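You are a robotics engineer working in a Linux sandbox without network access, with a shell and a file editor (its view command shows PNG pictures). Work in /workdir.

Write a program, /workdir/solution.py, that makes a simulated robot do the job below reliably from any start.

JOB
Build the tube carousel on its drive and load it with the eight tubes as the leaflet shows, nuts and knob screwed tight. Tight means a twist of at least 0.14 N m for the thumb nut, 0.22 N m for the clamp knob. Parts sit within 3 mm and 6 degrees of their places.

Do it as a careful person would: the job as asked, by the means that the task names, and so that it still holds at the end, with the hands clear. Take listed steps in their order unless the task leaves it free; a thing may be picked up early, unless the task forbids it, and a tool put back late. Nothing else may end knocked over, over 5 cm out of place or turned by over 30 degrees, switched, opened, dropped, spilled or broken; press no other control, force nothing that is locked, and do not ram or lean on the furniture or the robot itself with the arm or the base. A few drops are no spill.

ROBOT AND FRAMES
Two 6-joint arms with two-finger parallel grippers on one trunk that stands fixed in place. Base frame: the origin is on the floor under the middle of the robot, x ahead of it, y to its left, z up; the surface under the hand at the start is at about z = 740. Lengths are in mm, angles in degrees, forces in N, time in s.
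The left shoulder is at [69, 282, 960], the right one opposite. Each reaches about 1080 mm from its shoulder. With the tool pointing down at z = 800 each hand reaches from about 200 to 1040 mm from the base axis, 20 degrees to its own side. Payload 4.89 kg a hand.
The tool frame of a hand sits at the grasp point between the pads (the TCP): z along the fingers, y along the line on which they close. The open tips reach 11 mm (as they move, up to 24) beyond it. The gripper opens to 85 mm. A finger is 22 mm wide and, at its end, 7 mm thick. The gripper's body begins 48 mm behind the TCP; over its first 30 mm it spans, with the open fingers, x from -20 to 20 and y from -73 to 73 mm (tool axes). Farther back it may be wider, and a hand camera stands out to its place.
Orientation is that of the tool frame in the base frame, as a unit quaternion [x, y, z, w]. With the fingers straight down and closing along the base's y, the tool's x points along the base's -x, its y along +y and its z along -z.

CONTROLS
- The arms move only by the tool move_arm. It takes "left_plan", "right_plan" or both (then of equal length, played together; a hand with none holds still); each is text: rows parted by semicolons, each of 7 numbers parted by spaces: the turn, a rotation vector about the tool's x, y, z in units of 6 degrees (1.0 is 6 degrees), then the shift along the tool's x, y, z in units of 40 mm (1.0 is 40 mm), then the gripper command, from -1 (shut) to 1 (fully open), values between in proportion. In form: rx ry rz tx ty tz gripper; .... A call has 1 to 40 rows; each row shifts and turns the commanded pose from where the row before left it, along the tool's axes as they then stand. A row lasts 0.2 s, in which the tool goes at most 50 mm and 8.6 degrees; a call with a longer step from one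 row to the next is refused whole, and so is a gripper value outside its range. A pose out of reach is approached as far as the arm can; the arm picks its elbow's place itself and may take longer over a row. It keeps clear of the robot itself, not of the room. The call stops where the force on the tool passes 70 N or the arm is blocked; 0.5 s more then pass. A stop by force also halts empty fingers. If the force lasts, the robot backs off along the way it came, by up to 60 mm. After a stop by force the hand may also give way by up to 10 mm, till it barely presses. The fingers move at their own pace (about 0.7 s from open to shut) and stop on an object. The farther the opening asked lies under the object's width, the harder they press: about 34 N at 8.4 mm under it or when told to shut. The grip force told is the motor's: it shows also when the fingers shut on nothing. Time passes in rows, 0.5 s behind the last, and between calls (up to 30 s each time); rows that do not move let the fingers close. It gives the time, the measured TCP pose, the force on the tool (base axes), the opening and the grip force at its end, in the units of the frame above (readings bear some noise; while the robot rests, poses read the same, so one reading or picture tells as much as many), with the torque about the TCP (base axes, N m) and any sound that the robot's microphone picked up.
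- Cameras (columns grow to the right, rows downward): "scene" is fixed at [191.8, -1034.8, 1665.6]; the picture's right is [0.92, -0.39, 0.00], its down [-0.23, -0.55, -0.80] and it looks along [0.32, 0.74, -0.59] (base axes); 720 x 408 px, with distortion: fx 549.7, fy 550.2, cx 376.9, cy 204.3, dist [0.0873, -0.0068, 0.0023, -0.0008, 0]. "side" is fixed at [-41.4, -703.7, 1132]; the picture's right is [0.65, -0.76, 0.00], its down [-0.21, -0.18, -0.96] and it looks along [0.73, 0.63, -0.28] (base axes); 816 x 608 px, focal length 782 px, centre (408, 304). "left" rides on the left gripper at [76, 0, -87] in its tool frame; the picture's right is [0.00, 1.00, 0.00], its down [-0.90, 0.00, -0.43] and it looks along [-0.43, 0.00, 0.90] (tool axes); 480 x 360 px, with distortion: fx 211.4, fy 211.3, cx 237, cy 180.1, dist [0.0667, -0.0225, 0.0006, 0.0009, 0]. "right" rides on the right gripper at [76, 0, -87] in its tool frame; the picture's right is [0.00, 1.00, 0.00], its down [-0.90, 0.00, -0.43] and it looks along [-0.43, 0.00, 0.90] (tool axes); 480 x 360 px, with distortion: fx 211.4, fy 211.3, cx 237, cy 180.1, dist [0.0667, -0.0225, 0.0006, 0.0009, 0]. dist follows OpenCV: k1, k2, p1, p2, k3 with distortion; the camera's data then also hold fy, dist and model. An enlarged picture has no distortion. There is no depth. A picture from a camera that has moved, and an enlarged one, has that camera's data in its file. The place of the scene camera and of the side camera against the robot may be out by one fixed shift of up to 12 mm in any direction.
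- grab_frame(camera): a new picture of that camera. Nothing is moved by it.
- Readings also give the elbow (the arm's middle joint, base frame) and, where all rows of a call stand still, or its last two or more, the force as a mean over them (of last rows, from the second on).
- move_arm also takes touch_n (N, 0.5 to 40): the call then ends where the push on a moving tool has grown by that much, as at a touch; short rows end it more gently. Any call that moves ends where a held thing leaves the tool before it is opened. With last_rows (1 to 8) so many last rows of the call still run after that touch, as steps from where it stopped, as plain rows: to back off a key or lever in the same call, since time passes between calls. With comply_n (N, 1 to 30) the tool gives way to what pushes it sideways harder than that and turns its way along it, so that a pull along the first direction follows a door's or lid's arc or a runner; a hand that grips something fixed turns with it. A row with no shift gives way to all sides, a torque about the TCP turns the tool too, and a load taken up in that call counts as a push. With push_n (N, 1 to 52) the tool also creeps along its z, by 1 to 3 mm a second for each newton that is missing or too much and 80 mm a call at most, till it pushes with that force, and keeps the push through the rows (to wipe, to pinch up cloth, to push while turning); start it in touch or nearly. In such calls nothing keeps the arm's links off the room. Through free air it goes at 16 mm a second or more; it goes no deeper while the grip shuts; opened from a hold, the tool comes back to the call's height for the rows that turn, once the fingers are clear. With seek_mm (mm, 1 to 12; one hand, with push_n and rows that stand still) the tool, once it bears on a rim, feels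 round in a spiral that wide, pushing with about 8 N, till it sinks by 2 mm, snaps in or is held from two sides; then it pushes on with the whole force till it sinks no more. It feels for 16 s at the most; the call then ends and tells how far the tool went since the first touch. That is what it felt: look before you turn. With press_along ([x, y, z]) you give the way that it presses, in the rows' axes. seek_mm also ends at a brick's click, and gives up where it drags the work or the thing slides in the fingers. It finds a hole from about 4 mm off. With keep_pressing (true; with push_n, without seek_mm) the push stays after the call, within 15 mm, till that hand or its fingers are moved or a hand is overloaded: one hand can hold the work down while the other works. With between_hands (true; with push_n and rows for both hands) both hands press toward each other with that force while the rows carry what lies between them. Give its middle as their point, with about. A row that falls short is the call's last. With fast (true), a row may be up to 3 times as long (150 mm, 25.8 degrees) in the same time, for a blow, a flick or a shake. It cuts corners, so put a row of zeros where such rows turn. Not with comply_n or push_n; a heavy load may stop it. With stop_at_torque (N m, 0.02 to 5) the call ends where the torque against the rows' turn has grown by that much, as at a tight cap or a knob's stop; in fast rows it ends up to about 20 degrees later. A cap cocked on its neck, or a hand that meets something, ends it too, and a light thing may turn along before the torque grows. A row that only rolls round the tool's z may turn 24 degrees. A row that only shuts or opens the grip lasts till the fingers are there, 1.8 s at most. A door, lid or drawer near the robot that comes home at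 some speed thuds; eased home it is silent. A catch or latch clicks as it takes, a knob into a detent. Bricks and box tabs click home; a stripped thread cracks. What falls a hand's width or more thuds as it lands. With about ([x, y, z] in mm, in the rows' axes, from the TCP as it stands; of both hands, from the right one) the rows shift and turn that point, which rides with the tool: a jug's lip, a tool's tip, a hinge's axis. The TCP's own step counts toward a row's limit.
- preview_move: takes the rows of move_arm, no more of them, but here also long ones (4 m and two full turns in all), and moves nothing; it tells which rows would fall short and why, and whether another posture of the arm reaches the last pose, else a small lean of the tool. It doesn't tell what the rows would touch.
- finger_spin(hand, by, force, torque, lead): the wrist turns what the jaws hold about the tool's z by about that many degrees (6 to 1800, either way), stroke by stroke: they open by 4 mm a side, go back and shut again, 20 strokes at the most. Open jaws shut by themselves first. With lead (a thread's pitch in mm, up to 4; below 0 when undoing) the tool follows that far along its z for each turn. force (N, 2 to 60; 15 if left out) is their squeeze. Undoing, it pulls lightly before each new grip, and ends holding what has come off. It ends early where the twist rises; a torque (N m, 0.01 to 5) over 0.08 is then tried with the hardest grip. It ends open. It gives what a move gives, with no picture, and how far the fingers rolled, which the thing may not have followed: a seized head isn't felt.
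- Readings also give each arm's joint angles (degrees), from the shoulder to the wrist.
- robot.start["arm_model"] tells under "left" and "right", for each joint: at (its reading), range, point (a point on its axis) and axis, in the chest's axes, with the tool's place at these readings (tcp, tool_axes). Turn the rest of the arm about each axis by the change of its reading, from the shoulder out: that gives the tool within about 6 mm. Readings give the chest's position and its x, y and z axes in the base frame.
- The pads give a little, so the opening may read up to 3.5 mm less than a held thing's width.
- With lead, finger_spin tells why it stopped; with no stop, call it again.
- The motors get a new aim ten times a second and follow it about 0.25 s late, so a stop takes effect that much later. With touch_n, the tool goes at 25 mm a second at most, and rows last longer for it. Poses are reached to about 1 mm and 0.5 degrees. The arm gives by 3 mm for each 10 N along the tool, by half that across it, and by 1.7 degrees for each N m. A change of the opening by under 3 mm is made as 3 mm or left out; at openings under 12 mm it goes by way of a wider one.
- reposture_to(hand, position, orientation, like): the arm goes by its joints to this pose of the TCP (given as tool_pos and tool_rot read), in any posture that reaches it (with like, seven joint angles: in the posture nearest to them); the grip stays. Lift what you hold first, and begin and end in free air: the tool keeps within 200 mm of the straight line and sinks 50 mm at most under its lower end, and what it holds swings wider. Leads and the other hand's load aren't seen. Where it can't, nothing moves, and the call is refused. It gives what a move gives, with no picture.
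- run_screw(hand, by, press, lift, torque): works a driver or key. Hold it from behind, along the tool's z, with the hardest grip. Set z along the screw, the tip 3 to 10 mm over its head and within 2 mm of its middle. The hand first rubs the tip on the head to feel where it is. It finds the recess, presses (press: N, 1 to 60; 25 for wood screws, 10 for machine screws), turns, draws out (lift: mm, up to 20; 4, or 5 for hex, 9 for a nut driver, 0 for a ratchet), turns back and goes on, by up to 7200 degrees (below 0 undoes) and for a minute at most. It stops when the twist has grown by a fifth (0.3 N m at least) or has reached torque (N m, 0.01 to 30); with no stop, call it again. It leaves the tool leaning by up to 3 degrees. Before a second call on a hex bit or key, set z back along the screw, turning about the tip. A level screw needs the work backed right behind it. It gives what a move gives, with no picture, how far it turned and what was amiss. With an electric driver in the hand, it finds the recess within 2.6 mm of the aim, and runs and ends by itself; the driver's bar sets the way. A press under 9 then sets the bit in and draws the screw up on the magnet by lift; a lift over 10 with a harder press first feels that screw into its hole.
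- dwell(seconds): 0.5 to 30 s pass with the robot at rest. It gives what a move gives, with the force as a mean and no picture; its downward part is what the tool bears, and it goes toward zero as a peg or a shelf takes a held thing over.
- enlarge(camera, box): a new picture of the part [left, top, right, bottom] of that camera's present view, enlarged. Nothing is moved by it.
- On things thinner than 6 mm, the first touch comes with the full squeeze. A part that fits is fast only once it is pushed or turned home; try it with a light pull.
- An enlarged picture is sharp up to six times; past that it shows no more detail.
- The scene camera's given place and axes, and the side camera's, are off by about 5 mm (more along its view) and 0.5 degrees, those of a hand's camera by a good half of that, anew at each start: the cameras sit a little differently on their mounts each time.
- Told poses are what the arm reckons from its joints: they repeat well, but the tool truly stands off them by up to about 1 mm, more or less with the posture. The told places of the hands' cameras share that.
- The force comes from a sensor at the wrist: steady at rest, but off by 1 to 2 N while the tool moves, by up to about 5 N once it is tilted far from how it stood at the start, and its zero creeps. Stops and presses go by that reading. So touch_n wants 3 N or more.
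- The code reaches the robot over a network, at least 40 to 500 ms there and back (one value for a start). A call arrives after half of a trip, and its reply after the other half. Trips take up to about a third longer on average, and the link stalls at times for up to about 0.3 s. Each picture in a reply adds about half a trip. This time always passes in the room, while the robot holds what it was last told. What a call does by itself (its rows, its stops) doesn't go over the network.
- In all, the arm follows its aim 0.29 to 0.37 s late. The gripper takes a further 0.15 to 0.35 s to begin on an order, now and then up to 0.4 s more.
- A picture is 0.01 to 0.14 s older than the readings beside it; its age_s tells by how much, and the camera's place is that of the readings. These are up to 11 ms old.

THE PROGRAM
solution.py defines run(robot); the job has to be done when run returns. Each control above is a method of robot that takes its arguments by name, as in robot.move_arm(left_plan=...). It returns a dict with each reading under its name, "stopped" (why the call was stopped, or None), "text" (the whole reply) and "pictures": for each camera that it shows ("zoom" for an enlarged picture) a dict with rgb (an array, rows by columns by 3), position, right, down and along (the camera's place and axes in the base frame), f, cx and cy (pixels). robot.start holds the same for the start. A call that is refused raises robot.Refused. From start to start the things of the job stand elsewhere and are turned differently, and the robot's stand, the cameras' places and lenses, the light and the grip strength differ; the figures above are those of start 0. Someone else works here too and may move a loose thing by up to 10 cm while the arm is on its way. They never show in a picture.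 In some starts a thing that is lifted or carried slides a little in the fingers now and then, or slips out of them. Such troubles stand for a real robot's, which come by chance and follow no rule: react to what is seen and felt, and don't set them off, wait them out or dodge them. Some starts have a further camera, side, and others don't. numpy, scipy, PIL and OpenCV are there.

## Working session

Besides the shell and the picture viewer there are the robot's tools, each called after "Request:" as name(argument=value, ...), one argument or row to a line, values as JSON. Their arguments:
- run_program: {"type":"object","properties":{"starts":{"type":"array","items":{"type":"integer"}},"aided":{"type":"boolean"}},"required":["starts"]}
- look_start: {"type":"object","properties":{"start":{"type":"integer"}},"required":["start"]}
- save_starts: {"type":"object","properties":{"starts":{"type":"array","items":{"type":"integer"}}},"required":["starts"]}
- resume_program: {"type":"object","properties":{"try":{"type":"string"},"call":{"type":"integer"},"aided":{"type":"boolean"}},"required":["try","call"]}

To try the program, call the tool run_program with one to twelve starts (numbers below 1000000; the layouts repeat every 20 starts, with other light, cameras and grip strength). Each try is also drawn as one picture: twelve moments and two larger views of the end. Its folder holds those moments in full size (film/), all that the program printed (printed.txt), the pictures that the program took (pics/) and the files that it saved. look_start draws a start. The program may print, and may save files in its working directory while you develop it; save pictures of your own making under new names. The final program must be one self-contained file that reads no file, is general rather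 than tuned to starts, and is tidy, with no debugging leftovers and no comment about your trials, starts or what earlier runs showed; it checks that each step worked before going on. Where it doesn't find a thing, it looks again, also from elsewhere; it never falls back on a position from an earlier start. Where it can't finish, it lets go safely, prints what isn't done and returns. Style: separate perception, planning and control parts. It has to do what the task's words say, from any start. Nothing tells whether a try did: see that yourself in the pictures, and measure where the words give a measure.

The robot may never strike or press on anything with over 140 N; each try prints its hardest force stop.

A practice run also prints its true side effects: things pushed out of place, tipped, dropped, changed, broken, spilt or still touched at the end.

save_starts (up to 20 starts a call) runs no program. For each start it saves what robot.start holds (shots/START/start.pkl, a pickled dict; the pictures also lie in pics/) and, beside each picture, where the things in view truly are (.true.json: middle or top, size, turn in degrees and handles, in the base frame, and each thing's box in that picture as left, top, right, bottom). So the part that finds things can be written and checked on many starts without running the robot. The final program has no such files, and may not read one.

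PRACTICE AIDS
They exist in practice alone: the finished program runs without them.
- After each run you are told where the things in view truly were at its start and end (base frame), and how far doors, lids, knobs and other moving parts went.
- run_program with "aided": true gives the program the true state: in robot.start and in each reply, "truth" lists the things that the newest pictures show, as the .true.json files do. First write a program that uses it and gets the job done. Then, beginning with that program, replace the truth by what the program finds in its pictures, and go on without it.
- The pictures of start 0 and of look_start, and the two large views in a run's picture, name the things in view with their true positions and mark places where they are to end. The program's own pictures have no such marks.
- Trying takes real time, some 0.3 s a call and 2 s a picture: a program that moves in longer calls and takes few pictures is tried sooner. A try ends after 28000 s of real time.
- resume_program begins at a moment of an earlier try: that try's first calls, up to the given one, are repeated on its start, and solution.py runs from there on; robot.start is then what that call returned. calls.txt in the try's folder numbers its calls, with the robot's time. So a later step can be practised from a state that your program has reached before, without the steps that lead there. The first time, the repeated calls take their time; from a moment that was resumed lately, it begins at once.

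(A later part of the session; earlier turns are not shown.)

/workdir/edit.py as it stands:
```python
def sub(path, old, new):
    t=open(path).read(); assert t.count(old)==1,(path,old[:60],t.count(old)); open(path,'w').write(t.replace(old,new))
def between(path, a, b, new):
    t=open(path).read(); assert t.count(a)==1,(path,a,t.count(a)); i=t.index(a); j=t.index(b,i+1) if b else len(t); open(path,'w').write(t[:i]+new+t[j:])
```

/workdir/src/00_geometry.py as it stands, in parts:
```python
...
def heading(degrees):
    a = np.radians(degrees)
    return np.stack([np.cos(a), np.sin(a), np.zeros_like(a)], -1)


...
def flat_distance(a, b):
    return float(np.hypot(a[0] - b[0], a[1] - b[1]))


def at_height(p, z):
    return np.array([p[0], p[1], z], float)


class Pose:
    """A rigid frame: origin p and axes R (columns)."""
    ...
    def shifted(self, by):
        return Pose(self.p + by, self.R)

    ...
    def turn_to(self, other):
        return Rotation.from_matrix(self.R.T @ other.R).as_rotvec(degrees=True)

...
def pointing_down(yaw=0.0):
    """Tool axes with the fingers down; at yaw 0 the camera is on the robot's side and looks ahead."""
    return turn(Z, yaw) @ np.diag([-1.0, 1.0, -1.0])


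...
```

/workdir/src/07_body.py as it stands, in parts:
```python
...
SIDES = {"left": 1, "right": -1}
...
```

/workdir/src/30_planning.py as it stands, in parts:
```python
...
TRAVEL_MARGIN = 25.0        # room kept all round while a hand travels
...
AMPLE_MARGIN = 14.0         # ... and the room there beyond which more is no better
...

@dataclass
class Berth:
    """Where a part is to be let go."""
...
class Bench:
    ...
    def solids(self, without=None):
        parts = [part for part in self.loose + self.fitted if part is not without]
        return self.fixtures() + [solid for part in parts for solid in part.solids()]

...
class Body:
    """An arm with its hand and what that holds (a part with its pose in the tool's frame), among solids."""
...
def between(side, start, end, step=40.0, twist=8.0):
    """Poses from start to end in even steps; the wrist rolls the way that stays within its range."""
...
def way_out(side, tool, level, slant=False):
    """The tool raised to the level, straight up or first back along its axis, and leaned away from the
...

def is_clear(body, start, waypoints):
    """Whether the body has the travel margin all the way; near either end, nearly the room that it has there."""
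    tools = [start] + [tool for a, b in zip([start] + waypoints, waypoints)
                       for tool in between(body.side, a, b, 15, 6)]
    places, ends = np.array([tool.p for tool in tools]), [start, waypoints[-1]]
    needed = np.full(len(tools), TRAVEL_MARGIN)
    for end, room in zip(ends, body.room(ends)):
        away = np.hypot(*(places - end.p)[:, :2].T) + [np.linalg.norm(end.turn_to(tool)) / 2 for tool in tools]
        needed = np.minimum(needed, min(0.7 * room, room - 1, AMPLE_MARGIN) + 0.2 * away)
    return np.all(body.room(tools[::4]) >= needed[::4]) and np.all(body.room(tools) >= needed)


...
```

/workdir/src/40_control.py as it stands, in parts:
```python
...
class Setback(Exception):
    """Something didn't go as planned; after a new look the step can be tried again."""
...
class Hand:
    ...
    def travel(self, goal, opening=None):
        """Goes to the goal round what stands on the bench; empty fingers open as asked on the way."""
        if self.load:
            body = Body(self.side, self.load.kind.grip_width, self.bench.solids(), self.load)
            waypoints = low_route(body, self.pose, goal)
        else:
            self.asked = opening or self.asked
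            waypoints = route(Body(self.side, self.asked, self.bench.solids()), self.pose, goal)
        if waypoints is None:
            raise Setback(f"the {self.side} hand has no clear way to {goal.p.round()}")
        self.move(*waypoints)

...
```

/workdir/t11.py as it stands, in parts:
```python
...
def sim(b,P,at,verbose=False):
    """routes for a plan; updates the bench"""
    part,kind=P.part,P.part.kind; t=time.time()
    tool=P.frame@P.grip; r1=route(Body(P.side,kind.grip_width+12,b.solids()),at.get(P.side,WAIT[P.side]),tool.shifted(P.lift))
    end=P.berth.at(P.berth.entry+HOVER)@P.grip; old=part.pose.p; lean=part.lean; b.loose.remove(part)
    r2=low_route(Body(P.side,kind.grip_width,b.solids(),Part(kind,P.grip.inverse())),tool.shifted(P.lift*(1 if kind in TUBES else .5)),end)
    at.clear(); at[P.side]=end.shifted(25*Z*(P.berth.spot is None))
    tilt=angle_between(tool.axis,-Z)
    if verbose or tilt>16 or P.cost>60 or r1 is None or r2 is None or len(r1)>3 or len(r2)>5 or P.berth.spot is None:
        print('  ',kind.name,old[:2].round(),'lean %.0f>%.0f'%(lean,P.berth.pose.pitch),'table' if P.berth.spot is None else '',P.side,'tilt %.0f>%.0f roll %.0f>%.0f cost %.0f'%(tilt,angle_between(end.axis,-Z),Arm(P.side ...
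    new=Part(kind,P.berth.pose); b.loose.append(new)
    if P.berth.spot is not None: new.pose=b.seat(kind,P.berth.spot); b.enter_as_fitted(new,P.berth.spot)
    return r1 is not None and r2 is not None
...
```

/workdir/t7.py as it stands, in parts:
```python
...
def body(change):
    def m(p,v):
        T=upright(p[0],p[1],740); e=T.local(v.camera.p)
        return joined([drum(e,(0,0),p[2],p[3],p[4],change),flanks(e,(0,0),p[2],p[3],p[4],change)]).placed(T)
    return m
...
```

```bash
cd /workdir && cat > /tmp/e5.py <<'EOF'
from edit import *
f='src/30_planning.py'
between(f,'def is_clear(','@dataclass\nclass Transfer','''def is_clear(body, start, waypoints, margin=TRAVEL_MARGIN):
    """Whether the body has the margin all the way; near either end, nearly the room that it has there."""
    tools = [start] + [tool for a, b in zip([start] + waypoints, waypoints)
                       for tool in between(body.side, a, b, 15, 6)]
    places, ends = np.array([tool.p for tool in tools]), [start, waypoints[-1]]
    needed = np.full(len(tools), margin)
    for end, room in zip(ends, body.room(ends)):
        away = np.hypot(*(places - end.p)[:, :2].T) + [np.linalg.norm(end.turn_to(tool)) / 2 for tool in tools]
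        needed = np.minimum(needed, min(0.7 * room, room - 1, AMPLE_MARGIN) + 0.2 * away)
    return np.all(body.room(tools[::4]) >= needed[::4]) and np.all(body.room(tools) >= needed)


def route(body, start, goal, margin=TRAVEL_MARGIN):
    """The lowest list of waypoints on which the body gets to the goal with room to spare, or None."""
    if body.room([goal])[0] < 0:
        return None
    if is_clear(body, start, [goal], margin):
        return [goal]
    for detour, level in product((False, True), np.arange(min(start.p[2], goal.p[2]), 1140, 30)):
        hub = [Pose((480, 150 * SIDES[body.side], level), pointing_down())] if detour else []
        for leaving, arriving in ((0, 0), (1, 0), (0, 1)):
            waypoints = [way_out(body.side, start, level, leaving), *hub,
                         way_out(body.side, goal, level, arriving), goal]
            if is_clear(body, start, waypoints, margin):
                return waypoints
    return None


def sidestep(body, start):
    """The nearest pose beside the start from which the way up is free."""
    steps = [0 * X] + [length * heading(angle) for length in (25, 50, 100) for angle in range(0, 360, 45)]
    return next((aside for aside in map(start.shifted, steps)
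                 if is_clear(body, start, [aside, way_out(body.side, aside, start.p[2] + 120)])), start)


def low_route(body, start, goal):
    """A route that keeps a load near the table as far as there is room for that, or None."""
    start, climb, options = sidestep(body, start), goal.p[2] - start.p[2], []
    for rise in np.arange(0, climb - 40, 25):
        raised = start.shifted(rise * Z)
        line = between(body.side, raised, Pose(at_height(goal.p, raised.p[2]), goal.R), 25, 180)
        options += [(flat_distance(via.p, start.p) * (climb - rise), raised, via)
                    for via, room in zip(line, body.room(line)) if room > 1.6 * TRAVEL_MARGIN]
    for saving, raised, via in sorted(options, key=lambda option: -option[0]):
        rest = saving > 4000 and is_clear(body, start, [raised, via]) and route(body, via, goal)
        if rest:
            return [start, raised, via, *rest]
    rest = route(body, start, goal)
    return rest and [start, *rest]


''')
sub('src/40_control.py','''        if waypoints is None:
            raise Setback(f"the {self.side} hand has no''','''        waypoints = waypoints or route(body, self.pose, goal, TRAVEL_MARGIN / 3)
        if waypoints is None:
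            raise Setback(f"the {self.side} hand has no''')
sub('src/40_control.py','''            waypoints = route(Body(self.side, self.asked, self.bench.solids()), self.pose, goal)
''','''            body = Body(self.side, self.asked, self.bench.solids())
            waypoints = route(body, self.pose, goal)
''')
EOF
PYTHONPATH=. python3 /tmp/e5.py; sed -i 's/len(r2)>5/len(r2)>6/; s/P.cost>60/P.cost>90/; s/tilt>16 or/tilt>36 or/' t11.py; (python3 t11.py 8 13 0 > /tmp/a.txt &  python3 t11.py 14 19 7 > /tmp/b.txt; wait); cat /tmp/a.txt /tmp/b.txt | sed 's/\[ *0\. *0\. 45\.\]//' | cut -c1-150; ./build.sh dev
```

```text
start 8
   spacer [974.  71.] lean 0>-0  left tilt 35>35 roll 136>26 cost 108 [-18.  26.  45.] [[939, 882, 822], [799, 889, 912, 912]] 1.2s
  total 34 s
start 13
  total 26 s
start 0
  total 28 s
start 14
  total 33 s
start 19
  total 25 s
start 7
   thumb nut [757.  73.] lean 0>-0 table left tilt 0>0 roll 11>-0 cost 37  [[931, 931, 811], [788, 906, 906, 786]] 1.2s
  total 32 s
1912 solution.py
```

Request:
run_program(
  starts=[0,1,2,3],
)

```text
start 0: the program ran to its end; ended at 1113 s after 500 calls; force stops 0; side effects: none; picture: runs/017_start0/film.png
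truly, at the start (base frame, mm): thrust ring middle [506.0, -94.0, 746.0], turned -76.0 degrees; lower disc middle [642.0, 231.0, 772.0], turned -94.0 degrees; upper disc middle [693.0, -253.0, 751.0], turned -90.0 degrees; spacer middle [764.0, 434.0, 760.0], turned 144.0 degrees; spacer middle [946.0, 157.0, 760.0], turned 164.0 degrees; spacer middle [712.0, 436.0, 760.0], turned -96.0 degrees; spacer middle [931.0, 347.0, 760.0], turned -76.0 degrees; cream-capped saline tube middle [805.0, 300.0, 794.0], turned -90.0 degrees; cream-capped saline tube middle [853.0, 250.0, 794.0], turned -90.0 degrees; blue-capped broth tube middle [805.0, 200.0, 794.0], turned -90.0 degrees; blue-capped broth tube middle [853.0, 150.0, 794.0], turned -90.0 degrees; blue-capped broth tube middle [805.0, 250.0, 794.0], turned -90.0 degrees; blue-capped broth tube middle [853.0, 300.0, 794.0], turned -90.0 degrees; cream-capped saline tube middle [853.0, 200.0, 794.0], turned -90.0 degrees; cream-capped saline tube middle [805.0, 150.0, 794.0], turned -90.0 degrees; thumb nut middle [440.0, -33.0, 747.0], turned 14.0 degrees
truly, at the end (base frame, mm): thrust ring middle [665.0, -10.0, 782.0], turned -64.0 degrees; lower disc middle [664.0, -10.0, 820.0], turned -91.0 degrees; upper disc middle [665.0, -10.0, 847.0], turned -91.0 degrees; spacer middle [700.0, 24.0, 816.0], turned -172.0 degrees; spacer middle [629.0, -45.0, 816.0], turned -107.0 degrees; spacer middle [699.0, -46.0, 816.0], turned -92.0 degrees; spacer middle [629.0, 26.0, 816.0], turned -106.0 degrees; cream-capped saline tube middle [805.0, 300.0, 794.0], turned -90.0 degrees; cream-capped saline tube middle [853.0, 250.0, 794.0], turned -90.0 degrees; blue-capped broth tube middle [637.0, 59.0, 842.0],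 turned -61.0 degrees; blue-capped broth tube middle [733.0, 17.0, 842.0], turned -77.0 degrees; blue-capped broth tube middle [694.0, 57.0, 842.0], turned -61.0 degrees; blue-capped broth tube middle [760.0, 57.0, 749.0], turned 39.0 degrees; cream-capped saline tube middle [853.0, 200.0, 794.0], turned -90.0 degrees; cream-capped saline tube middle [805.0, 150.0, 794.0], turned -90.0 degrees; thumb nut middle [700.0, 25.0, 847.0], turned -21.0 degrees
Setback: the blue-capped tube slipped out of the fingers.
Stopped: the blue-capped tube can't be got at. Not fitted: 1 x blue-capped tube, 4 x cream-capped tube.

start 1: the program ran to its end; ended at 1367 s after 571 calls; force stops 0; side effects: none; picture: runs/017_start1/film.png
truly, at the start (base frame, mm): thrust ring middle [425.0, 25.0, 746.0], turned -40.0 degrees; lower disc middle [660.0, 285.0, 772.0], turned -101.0 degrees; upper disc middle [697.0, -173.0, 751.0], turned -91.0 degrees; spacer middle [514.0, -19.0, 760.0], turned 47.0 degrees; spacer middle [995.0, 331.0, 760.0], turned -46.0 degrees; spacer middle [594.0, 422.0, 760.0], turned 50.0 degrees; spacer middle [702.0, 555.0, 760.0], turned -98.0 degrees; cream-capped saline tube middle [805.0, 350.0, 794.0], turned -90.0 degrees; cream-capped saline tube middle [853.0, 300.0, 794.0], turned -90.0 degrees; blue-capped broth tube middle [805.0, 250.0, 794.0], turned -90.0 degrees; blue-capped broth tube middle [853.0, 200.0, 794.0], turned -90.0 degrees; blue-capped broth tube middle [805.0, 300.0, 794.0], turned -90.0 degrees; blue-capped broth tube middle [853.0, 350.0, 794.0], turned -90.0 degrees; cream-capped saline tube middle [853.0, 250.0, 794.0], turned -90.0 degrees; cream-capped saline tube middle [805.0, 200.0,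 794.0], turned -90.0 degrees; thumb nut middle [561.0, -45.0, 747.0], turned 22.0 degrees
truly, at the end (base frame, mm): thrust ring middle [664.0, 41.0, 782.0], turned -31.0 degrees; lower disc middle [664.0, 40.0, 820.0], turned -91.0 degrees; upper disc middle [664.0, 40.0, 847.0], turned -91.0 degrees; spacer middle [629.0, 5.0, 816.0], turned 50.0 degrees; spacer middle [698.0, 4.0, 816.0], turned -91.0 degrees; spacer middle [629.0, 77.0, 816.0], turned 18.0 degrees; spacer middle [700.0, 75.0, 816.0], turned -24.0 degrees; cream-capped saline tube middle [595.0, 13.0, 842.0], turned -121.0 degrees; cream-capped saline tube middle [731.0, 11.0, 842.0], turned -151.0 degrees; blue-capped broth tube middle [596.0, 70.0, 842.0], turned -61.0 degrees; blue-capped broth tube middle [732.0, 68.0, 842.0], turned -60.0 degrees; blue-capped broth tube middle [637.0, 109.0, 842.0], turned -151.0 degrees; blue-capped broth tube middle [693.0, 107.0, 842.0], turned -151.0 degrees; cream-capped saline tube middle [691.0, -28.0, 842.0], turned -120.0 degrees; cream-capped saline tube middle [634.0, -28.0, 842.0], turned -121.0 degrees; thumb nut middle [700.0, 75.0, 847.0], turned -2.0 degrees
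The carousel is built, tightened and loaded.

start 2: the program ran to its end; ended at 1324 s after 565 calls; force stops 0; side effects: none; picture: runs/017_start2/film.png
truly, at the start (base frame, mm): thrust ring middle [487.0, 322.0, 746.0], turned -108.0 degrees; lower disc middle [671.0, 250.0, 772.0], turned -92.0 degrees; upper disc middle [717.0, -159.0, 751.0], turned -87.0 degrees; spacer middle [703.0, 410.0, 760.0], turned 137.0 degrees; spacer middle [635.0, 521.0, 760.0], turned -32.0 degrees; spacer middle [908.0, 440.0, 760.0], turned -71.0 degrees; spacer middle [503.0, 111.0, 760.0], turned 129.0 degrees; cream-capped saline tube middle [805.0, 350.0, 794.0], turned -90.0 degrees; cream-capped saline tube middle [853.0, 300.0, 794.0], turned -90.0 degrees; blue-capped broth tube middle [805.0, 250.0, 794.0], turned -90.0 degrees; blue-capped broth tube middle [853.0, 200.0, 794.0], turned -90.0 degrees; blue-capped broth tube middle [805.0, 300.0, 794.0], turned -90.0 degrees; blue-capped broth tube middle [853.0, 350.0, 794.0], turned -90.0 degrees; cream-capped saline tube middle [853.0, 250.0, 794.0], turned -90.0 degrees; cream-capped saline tube middle [805.0, 200.0, 794.0], turned -90.0 degrees; thumb nut middle [737.0, -294.0, 747.0], turned -80.0 degrees
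truly, at the end (base frame, mm): thrust ring middle [664.0, 39.0, 782.0], turned -120.0 degrees; lower disc middle [664.0, 40.0, 820.0], turned -93.0 degrees; upper disc middle [664.0, 40.0, 847.0], turned -93.0 degrees; spacer middle [701.0, 74.0, 816.0], turned 133.0 degrees; spacer middle [630.0, 77.0, 816.0], turned -94.0 degrees; spacer middle [698.0, 3.0, 816.0], turned -119.0 degrees; spacer middle [626.0, 6.0, 816.0], turned 156.0 degrees; cream-capped saline tube middle [594.0, 14.0, 842.0], turned -123.0 degrees; cream-capped saline tube middle [731.0, 9.0, 842.0], turned -153.0 degrees; blue-capped broth tube middle [598.0, 72.0, 842.0], turned -63.0 degrees; blue-capped broth tube middle [734.0, 64.0, 842.0], turned -63.0 degrees; blue-capped broth tube middle [639.0, 109.0, 842.0], turned -153.0 degrees; blue-capped broth tube middle [696.0, 107.0, 842.0], turned -153.0 degrees; cream-capped saline tube middle [689.0, -30.0, 842.0], turned -123.0 degrees; cream-capped saline tube middle [633.0, -27.0, 842.0], turned -123.0 degrees; thumb nut middle [627.0, 7.0, 847.0], turned -73.0 degrees
The carousel is built, tightened and loaded.

start 3: the program ran to its end; ended at 1401 s after 555 calls; force stops 0; side effects: none; picture: runs/017_start3/film.png
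truly, at the start (base frame, mm): thrust ring middle [604.0, 420.0, 746.0], turned 156.0 degrees; lower disc middle [583.0, 230.0, 772.0], turned -88.0 degrees; upper disc middle [643.0, -233.0, 751.0], turned -76.0 degrees; spacer middle [446.0, 94.0, 760.0], turned -78.0 degrees; spacer middle [504.0, 429.0, 760.0], turned -160.0 degrees; spacer middle [827.0, 423.0, 760.0], turned 158.0 degrees; spacer middle [665.0, 367.0, 760.0], turned -96.0 degrees; cream-capped saline tube middle [755.0, 300.0, 794.0], turned -90.0 degrees; cream-capped saline tube middle [803.0, 250.0, 794.0], turned -90.0 degrees; blue-capped broth tube middle [755.0, 200.0, 794.0], turned -90.0 degrees; blue-capped broth tube middle [803.0, 150.0, 794.0], turned -90.0 degrees; blue-capped broth tube middle [755.0, 250.0, 794.0], turned -90.0 degrees; blue-capped broth tube middle [803.0, 300.0, 794.0], turned -90.0 degrees; cream-capped saline tube middle [803.0, 200.0, 794.0], turned -90.0 degrees; cream-capped saline tube middle [755.0, 150.0, 794.0], turned -90.0 degrees; thumb nut middle [469.0, -253.0, 747.0], turned 26.0 degrees
truly, at the end (base frame, mm): thrust ring middle [614.0, -10.0, 782.0], turned 106.0 degrees; lower disc middle [614.0, -10.0, 820.0], turned -93.0 degrees; upper disc middle [614.0, -10.0, 847.0], turned -93.0 degrees; spacer middle [577.0, -43.0, 816.0], turned -37.0 degrees; spacer middle [581.0, 27.0, 816.0], turned 152.0 degrees; spacer middle [647.0, -48.0, 816.0], turned 155.0 degrees; spacer middle [651.0, 23.0, 816.0], turned -100.0 degrees; cream-capped saline tube middle [545.0, -35.0, 842.0], turned -123.0 degrees; cream-capped saline tube middle [680.0, -42.0, 842.0], turned -79.0 degrees; blue-capped broth tube middle [548.0, 22.0, 842.0],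 turned -78.0 degrees; blue-capped broth tube middle [683.0, 15.0, 842.0], turned -63.0 degrees; blue-capped broth tube middle [590.0, 60.0, 842.0], turned -63.0 degrees; blue-capped broth tube middle [646.0, 57.0, 842.0], turned -152.0 degrees; cream-capped saline tube middle [639.0, -80.0, 842.0], turned -131.0 degrees; cream-capped saline tube middle [583.0, -76.0, 842.0], turned -108.0 degrees; thumb nut middle [647.0, -47.0, 847.0], turned 39.0 degrees
The carousel is built, tightened and loaded.
```

```bash
cd /workdir && for s in 0 1 2 3; do echo start $s; grep -E "locate (upper|lower) disc|ADVANCE|calibrate" runs/017_start$s/trace.txt | awk '/ADVANCE/{printf "\n%s:",$4; next} /calibrate/{next} {for(i=1;i<=NF;i++) if($i=="yaw") printf " %.1f",($(i+1)+405)%90-45}' | head -14 | tr '\n' '|'; echo; tail -1 runs/017_start$s/trace.txt; done; grep -n "SETBACK" runs/017_start*/trace.txt; awk '$1>=484' runs/017_start0/trace.txt | cut -c1-220 | head -70
```

```text
start 0
 -3.5 -3.1 4.7 -0.0|thrust:|lower: -3.5 -3.5|spacer: 0.0 0.3|spacer: 0.4 0.3|spacer: 0.2 0.2|spacer: -0.0 0.3|upper: 0.0 0.0 0.3|thumb: 0.0 -0.5|thumb: -0.9 -0.3|thumb: -0.5 -1.6|thumb: -1.5 -1.2|clamp: -1.1 -1.1|blue-capped: -1.1|
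500 1113 END real 1634 cpu 86
start 1
 -10.8 -11.4 -0.9|thrust:|lower: -10.8 -10.8|spacer: -0.2 -0.1|spacer: -0.1 0.0|spacer: 0.1 -0.3|spacer: -0.4 0.1|upper: -1.0 -1.3 -0.1|thumb: 0.1 0.4|thumb: -0.2 -1.2|thumb: -1.2 -1.5|thumb: -1.8 -1.6|clamp: -1.0 -1.1|blue-capped: -1.1 -0.9|
571 1366 END real 1779 cpu 112
start 2
 -0.6 -2.7 -2.3 -2.4 9.4 13.8 3.0|thrust:|lower: -2.4 -2.4|spacer: -0.2 -0.2|spacer: -0.1 -0.1|spacer: 0.1 0.8|spacer: 0.8 1.0|upper: 2.8 3.1 1.0|thumb: 1.6 -1.0|thumb: -1.0 -1.6|thumb: -1.9 0.0|thumb: -0.2 -2.8|clamp: -2.9 -2.8|blue-capped: -3.1 -2.9|
565 1324 END real 1736 cpu 99
start 3
 1.5 2.3 13.7|thrust:|lower: 1.5 1.5|spacer: -0.0 -0.1|spacer: -0.1 0.0|spacer: 0.1 -0.1|spacer: -0.1 0.2|upper: 13.5 13.4 0.6|thumb: 0.2 -3.0|thumb: -3.1 -2.5|thumb: -2.1 -1.1|thumb: -1.0 -3.4|clamp: -3.3 -3.2|blue-capped: -3.2 -3.1|
555 1400 END real 1822 cpu 85
runs/017_start0/trace.txt:558:444 1018 SETBACK the blue-capped tube slipped out of the fingers
484 1078   on post blue-capped tube [-1.52  0.04  1.97] yaw -1.33 q0.85 v0.72 col 1.00
484 1078 ADVANCE blue-capped tube
484 1078 SEARCH 
484 1078  plan blue-capped tube [730.71  97.24 749.2 ] lean 90 None 0.3s
484 1078  plan blue-capped tube [730.71  97.24 749.2 ] lean 90 None 0.8s
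484 1078  plan blue-capped tube [730.71  97.24 749.2 ] lean 90 None 0.7s
484 1078  plan blue-capped tube [805.05 200.27 744.  ] lean 0 ('left', 'tilt 0>0', array([ 0.,  0., 45.]), 'cost 14', array([637.99,  59.18, 792.  ]), 'lean -0') 0.3s
484 1078 PICK  
485 1082     move l 7  [805.9, 199.9, 890.2] q6 -38.6 tilt 0 F [-0.1, 0.2, -0.3] w 30.8 0.0 
486 1082   locate blue-capped tube [805.52 200.25 744.  ] moved [ 0.47 -0.02] yaw 0.00 q0.78 v0.76 col 1.00
487 1086     move l 12 {'touch_n': 8.0} [806.1, 199.4, 843.9] q6 -38.6 tilt 0 F [0.0, 1.2, -0.1] w 30.8 0.1 
488 1087     move l 1  [806.1, 199.4, 843.9] q6 -38.6 tilt 0 F [-0.2, 1.1, -0.2] w 18.0 19.6 
489 1087   locate blue-capped tube [806.07 200.77 744.  ] moved [0.55 0.52] yaw -45.00 q0.72 v0.54 col 1.00
490 1090     move l 10 {'touch_n': 25} [806.0, 199.7, 889.4] q6 -38.6 tilt 0 F [0.4, 0.5, -0.8] w 18.0 19.8 
490 1090 PUT  [637.99  59.18 792.  ]
491 1096     move l 24  [638.5, 58.2, 960.9] q6 4.1 tilt 0 F [0.0, 0.9, -0.2] w 18.0 19.7 
492 1096   in grip blue-capped tube shift [ 0.03 -0.    0.  ] turn [ 0.    0.   -0.01] in tool [  0.44   0.3  100.57] q0.68 v0.78
493 1096   locate upper disc [664.96  -9.9  836.  ] moved [ 0.23 -0.08] yaw -1.34 q0.75 v0.44 col 1.00
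493 1096 LOWER  [638.24  59.11 792.  ]
494 1098     move l 3  [638.7, 58.1, 945.1] q6 4.3 tilt 0 F [-0.3, 0.8, 0.1] w 18.0 19.6 
495 1102     move l 19 {'touch_n': 8.0} [638.2, 58.1, 891.9] q6 4.3 tilt 0 F [-0.8, 1.5, 6.1] w 18.0 19.8 
496 1104     move l 1  [638.2, 58.2, 891.9] q6 4.3 tilt 0 F [0.2, 1.0, -0.4] w 30.8 0.0 
497 1105     move l 4  [638.1, 58.5, 956.6] q6 4.3 tilt 0 F [-0.1, 0.7, -0.9] w 30.8 0.0 
497 1105 CONFIRM  blue-capped tube 
498 1105   locate upper disc [665.09  -9.91 836.  ] moved [ 0.13 -0.01] yaw -1.26 q0.75 v0.44 col 1.00
499 1105   on post blue-capped tube [-1.37  0.4   1.24] yaw -1.26 q0.89 v0.72 col 1.00
499 1105 ADVANCE blue-capped tube
499 1105 SEARCH 
499 1105  plan blue-capped tube [730.71  97.24 749.2 ] lean 90 None 0.3s
499 1105  plan blue-capped tube [730.71  97.24 749.2 ] lean 90 None 0.8s
499 1105  plan blue-capped tube [730.71  97.24 749.2 ] lean 90 None 0.8s
499 1105  plan blue-capped tube [730.71  97.24 749.2 ] lean 90 None 0.3s
499 1105  plan blue-capped tube [730.71  97.24 749.2 ] lean 90 None 0.8s
499 1105  plan blue-capped tube [730.71  97.24 749.2 ] lean 90 None 0.8s
500 1113     move l 11  [398.4, 328.2, 1059.3] q6 -7.0 tilt 0 F [0.2, 0.7, -0.8] w 85.2 0.0 
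500 1113 END real 1634 cpu 86
```

View /workdir/runs/017_start0/film.png

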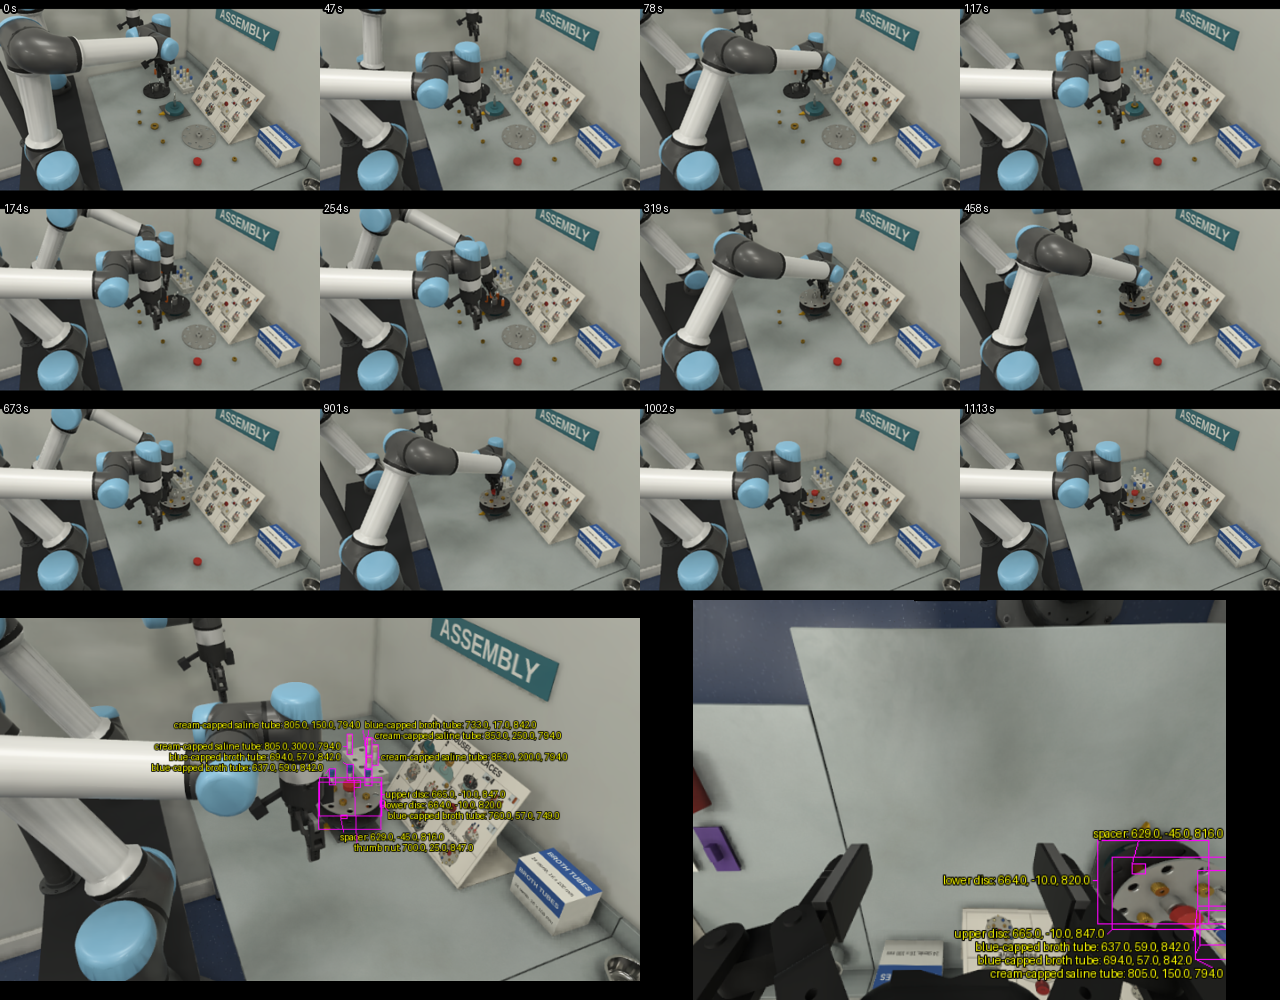

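```bash
cd /workdir && wc -l src/* && cat build.sh && ls
```

```text
  182 src/00_geometry.py
  119 src/05_things.py
   54 src/07_body.py
  222 src/10_edges.py
  323 src/20_shapes.py
  366 src/30_planning.py
  164 src/40_control.py
  171 src/45_scout.py
  229 src/50_job.py
 1830 total
#!/bin/bash
cd /workdir; cat src/*.py > solution.py; [ "$1" = dev ] && cat dev_tail.py >> solution.py; [ -n "$2" ] && cat $2 >> solution.py; python3 -c "import solution" && wc -l solution.py
build.sh
cal0.pkl
dev_tail.py
devlib.py
edit.py
exp.py
explib.py
explib2.py
geo.py
last.sh
leaf.pkl
mkexp.sh
mont.py
ov.py
pics
runs
shots
solution.py
src
src_v1
start0
t10.py
t11.py
t12.py
t13.py
t14.py
t15.py
t16.py
t17.py
t18.py
t19.py
t2.py
t3.py
t4.py
t5.py
t6.py
t7.py
t8.py
t9.py
t_col.py
t_geo.py
view
x_drop.py
```

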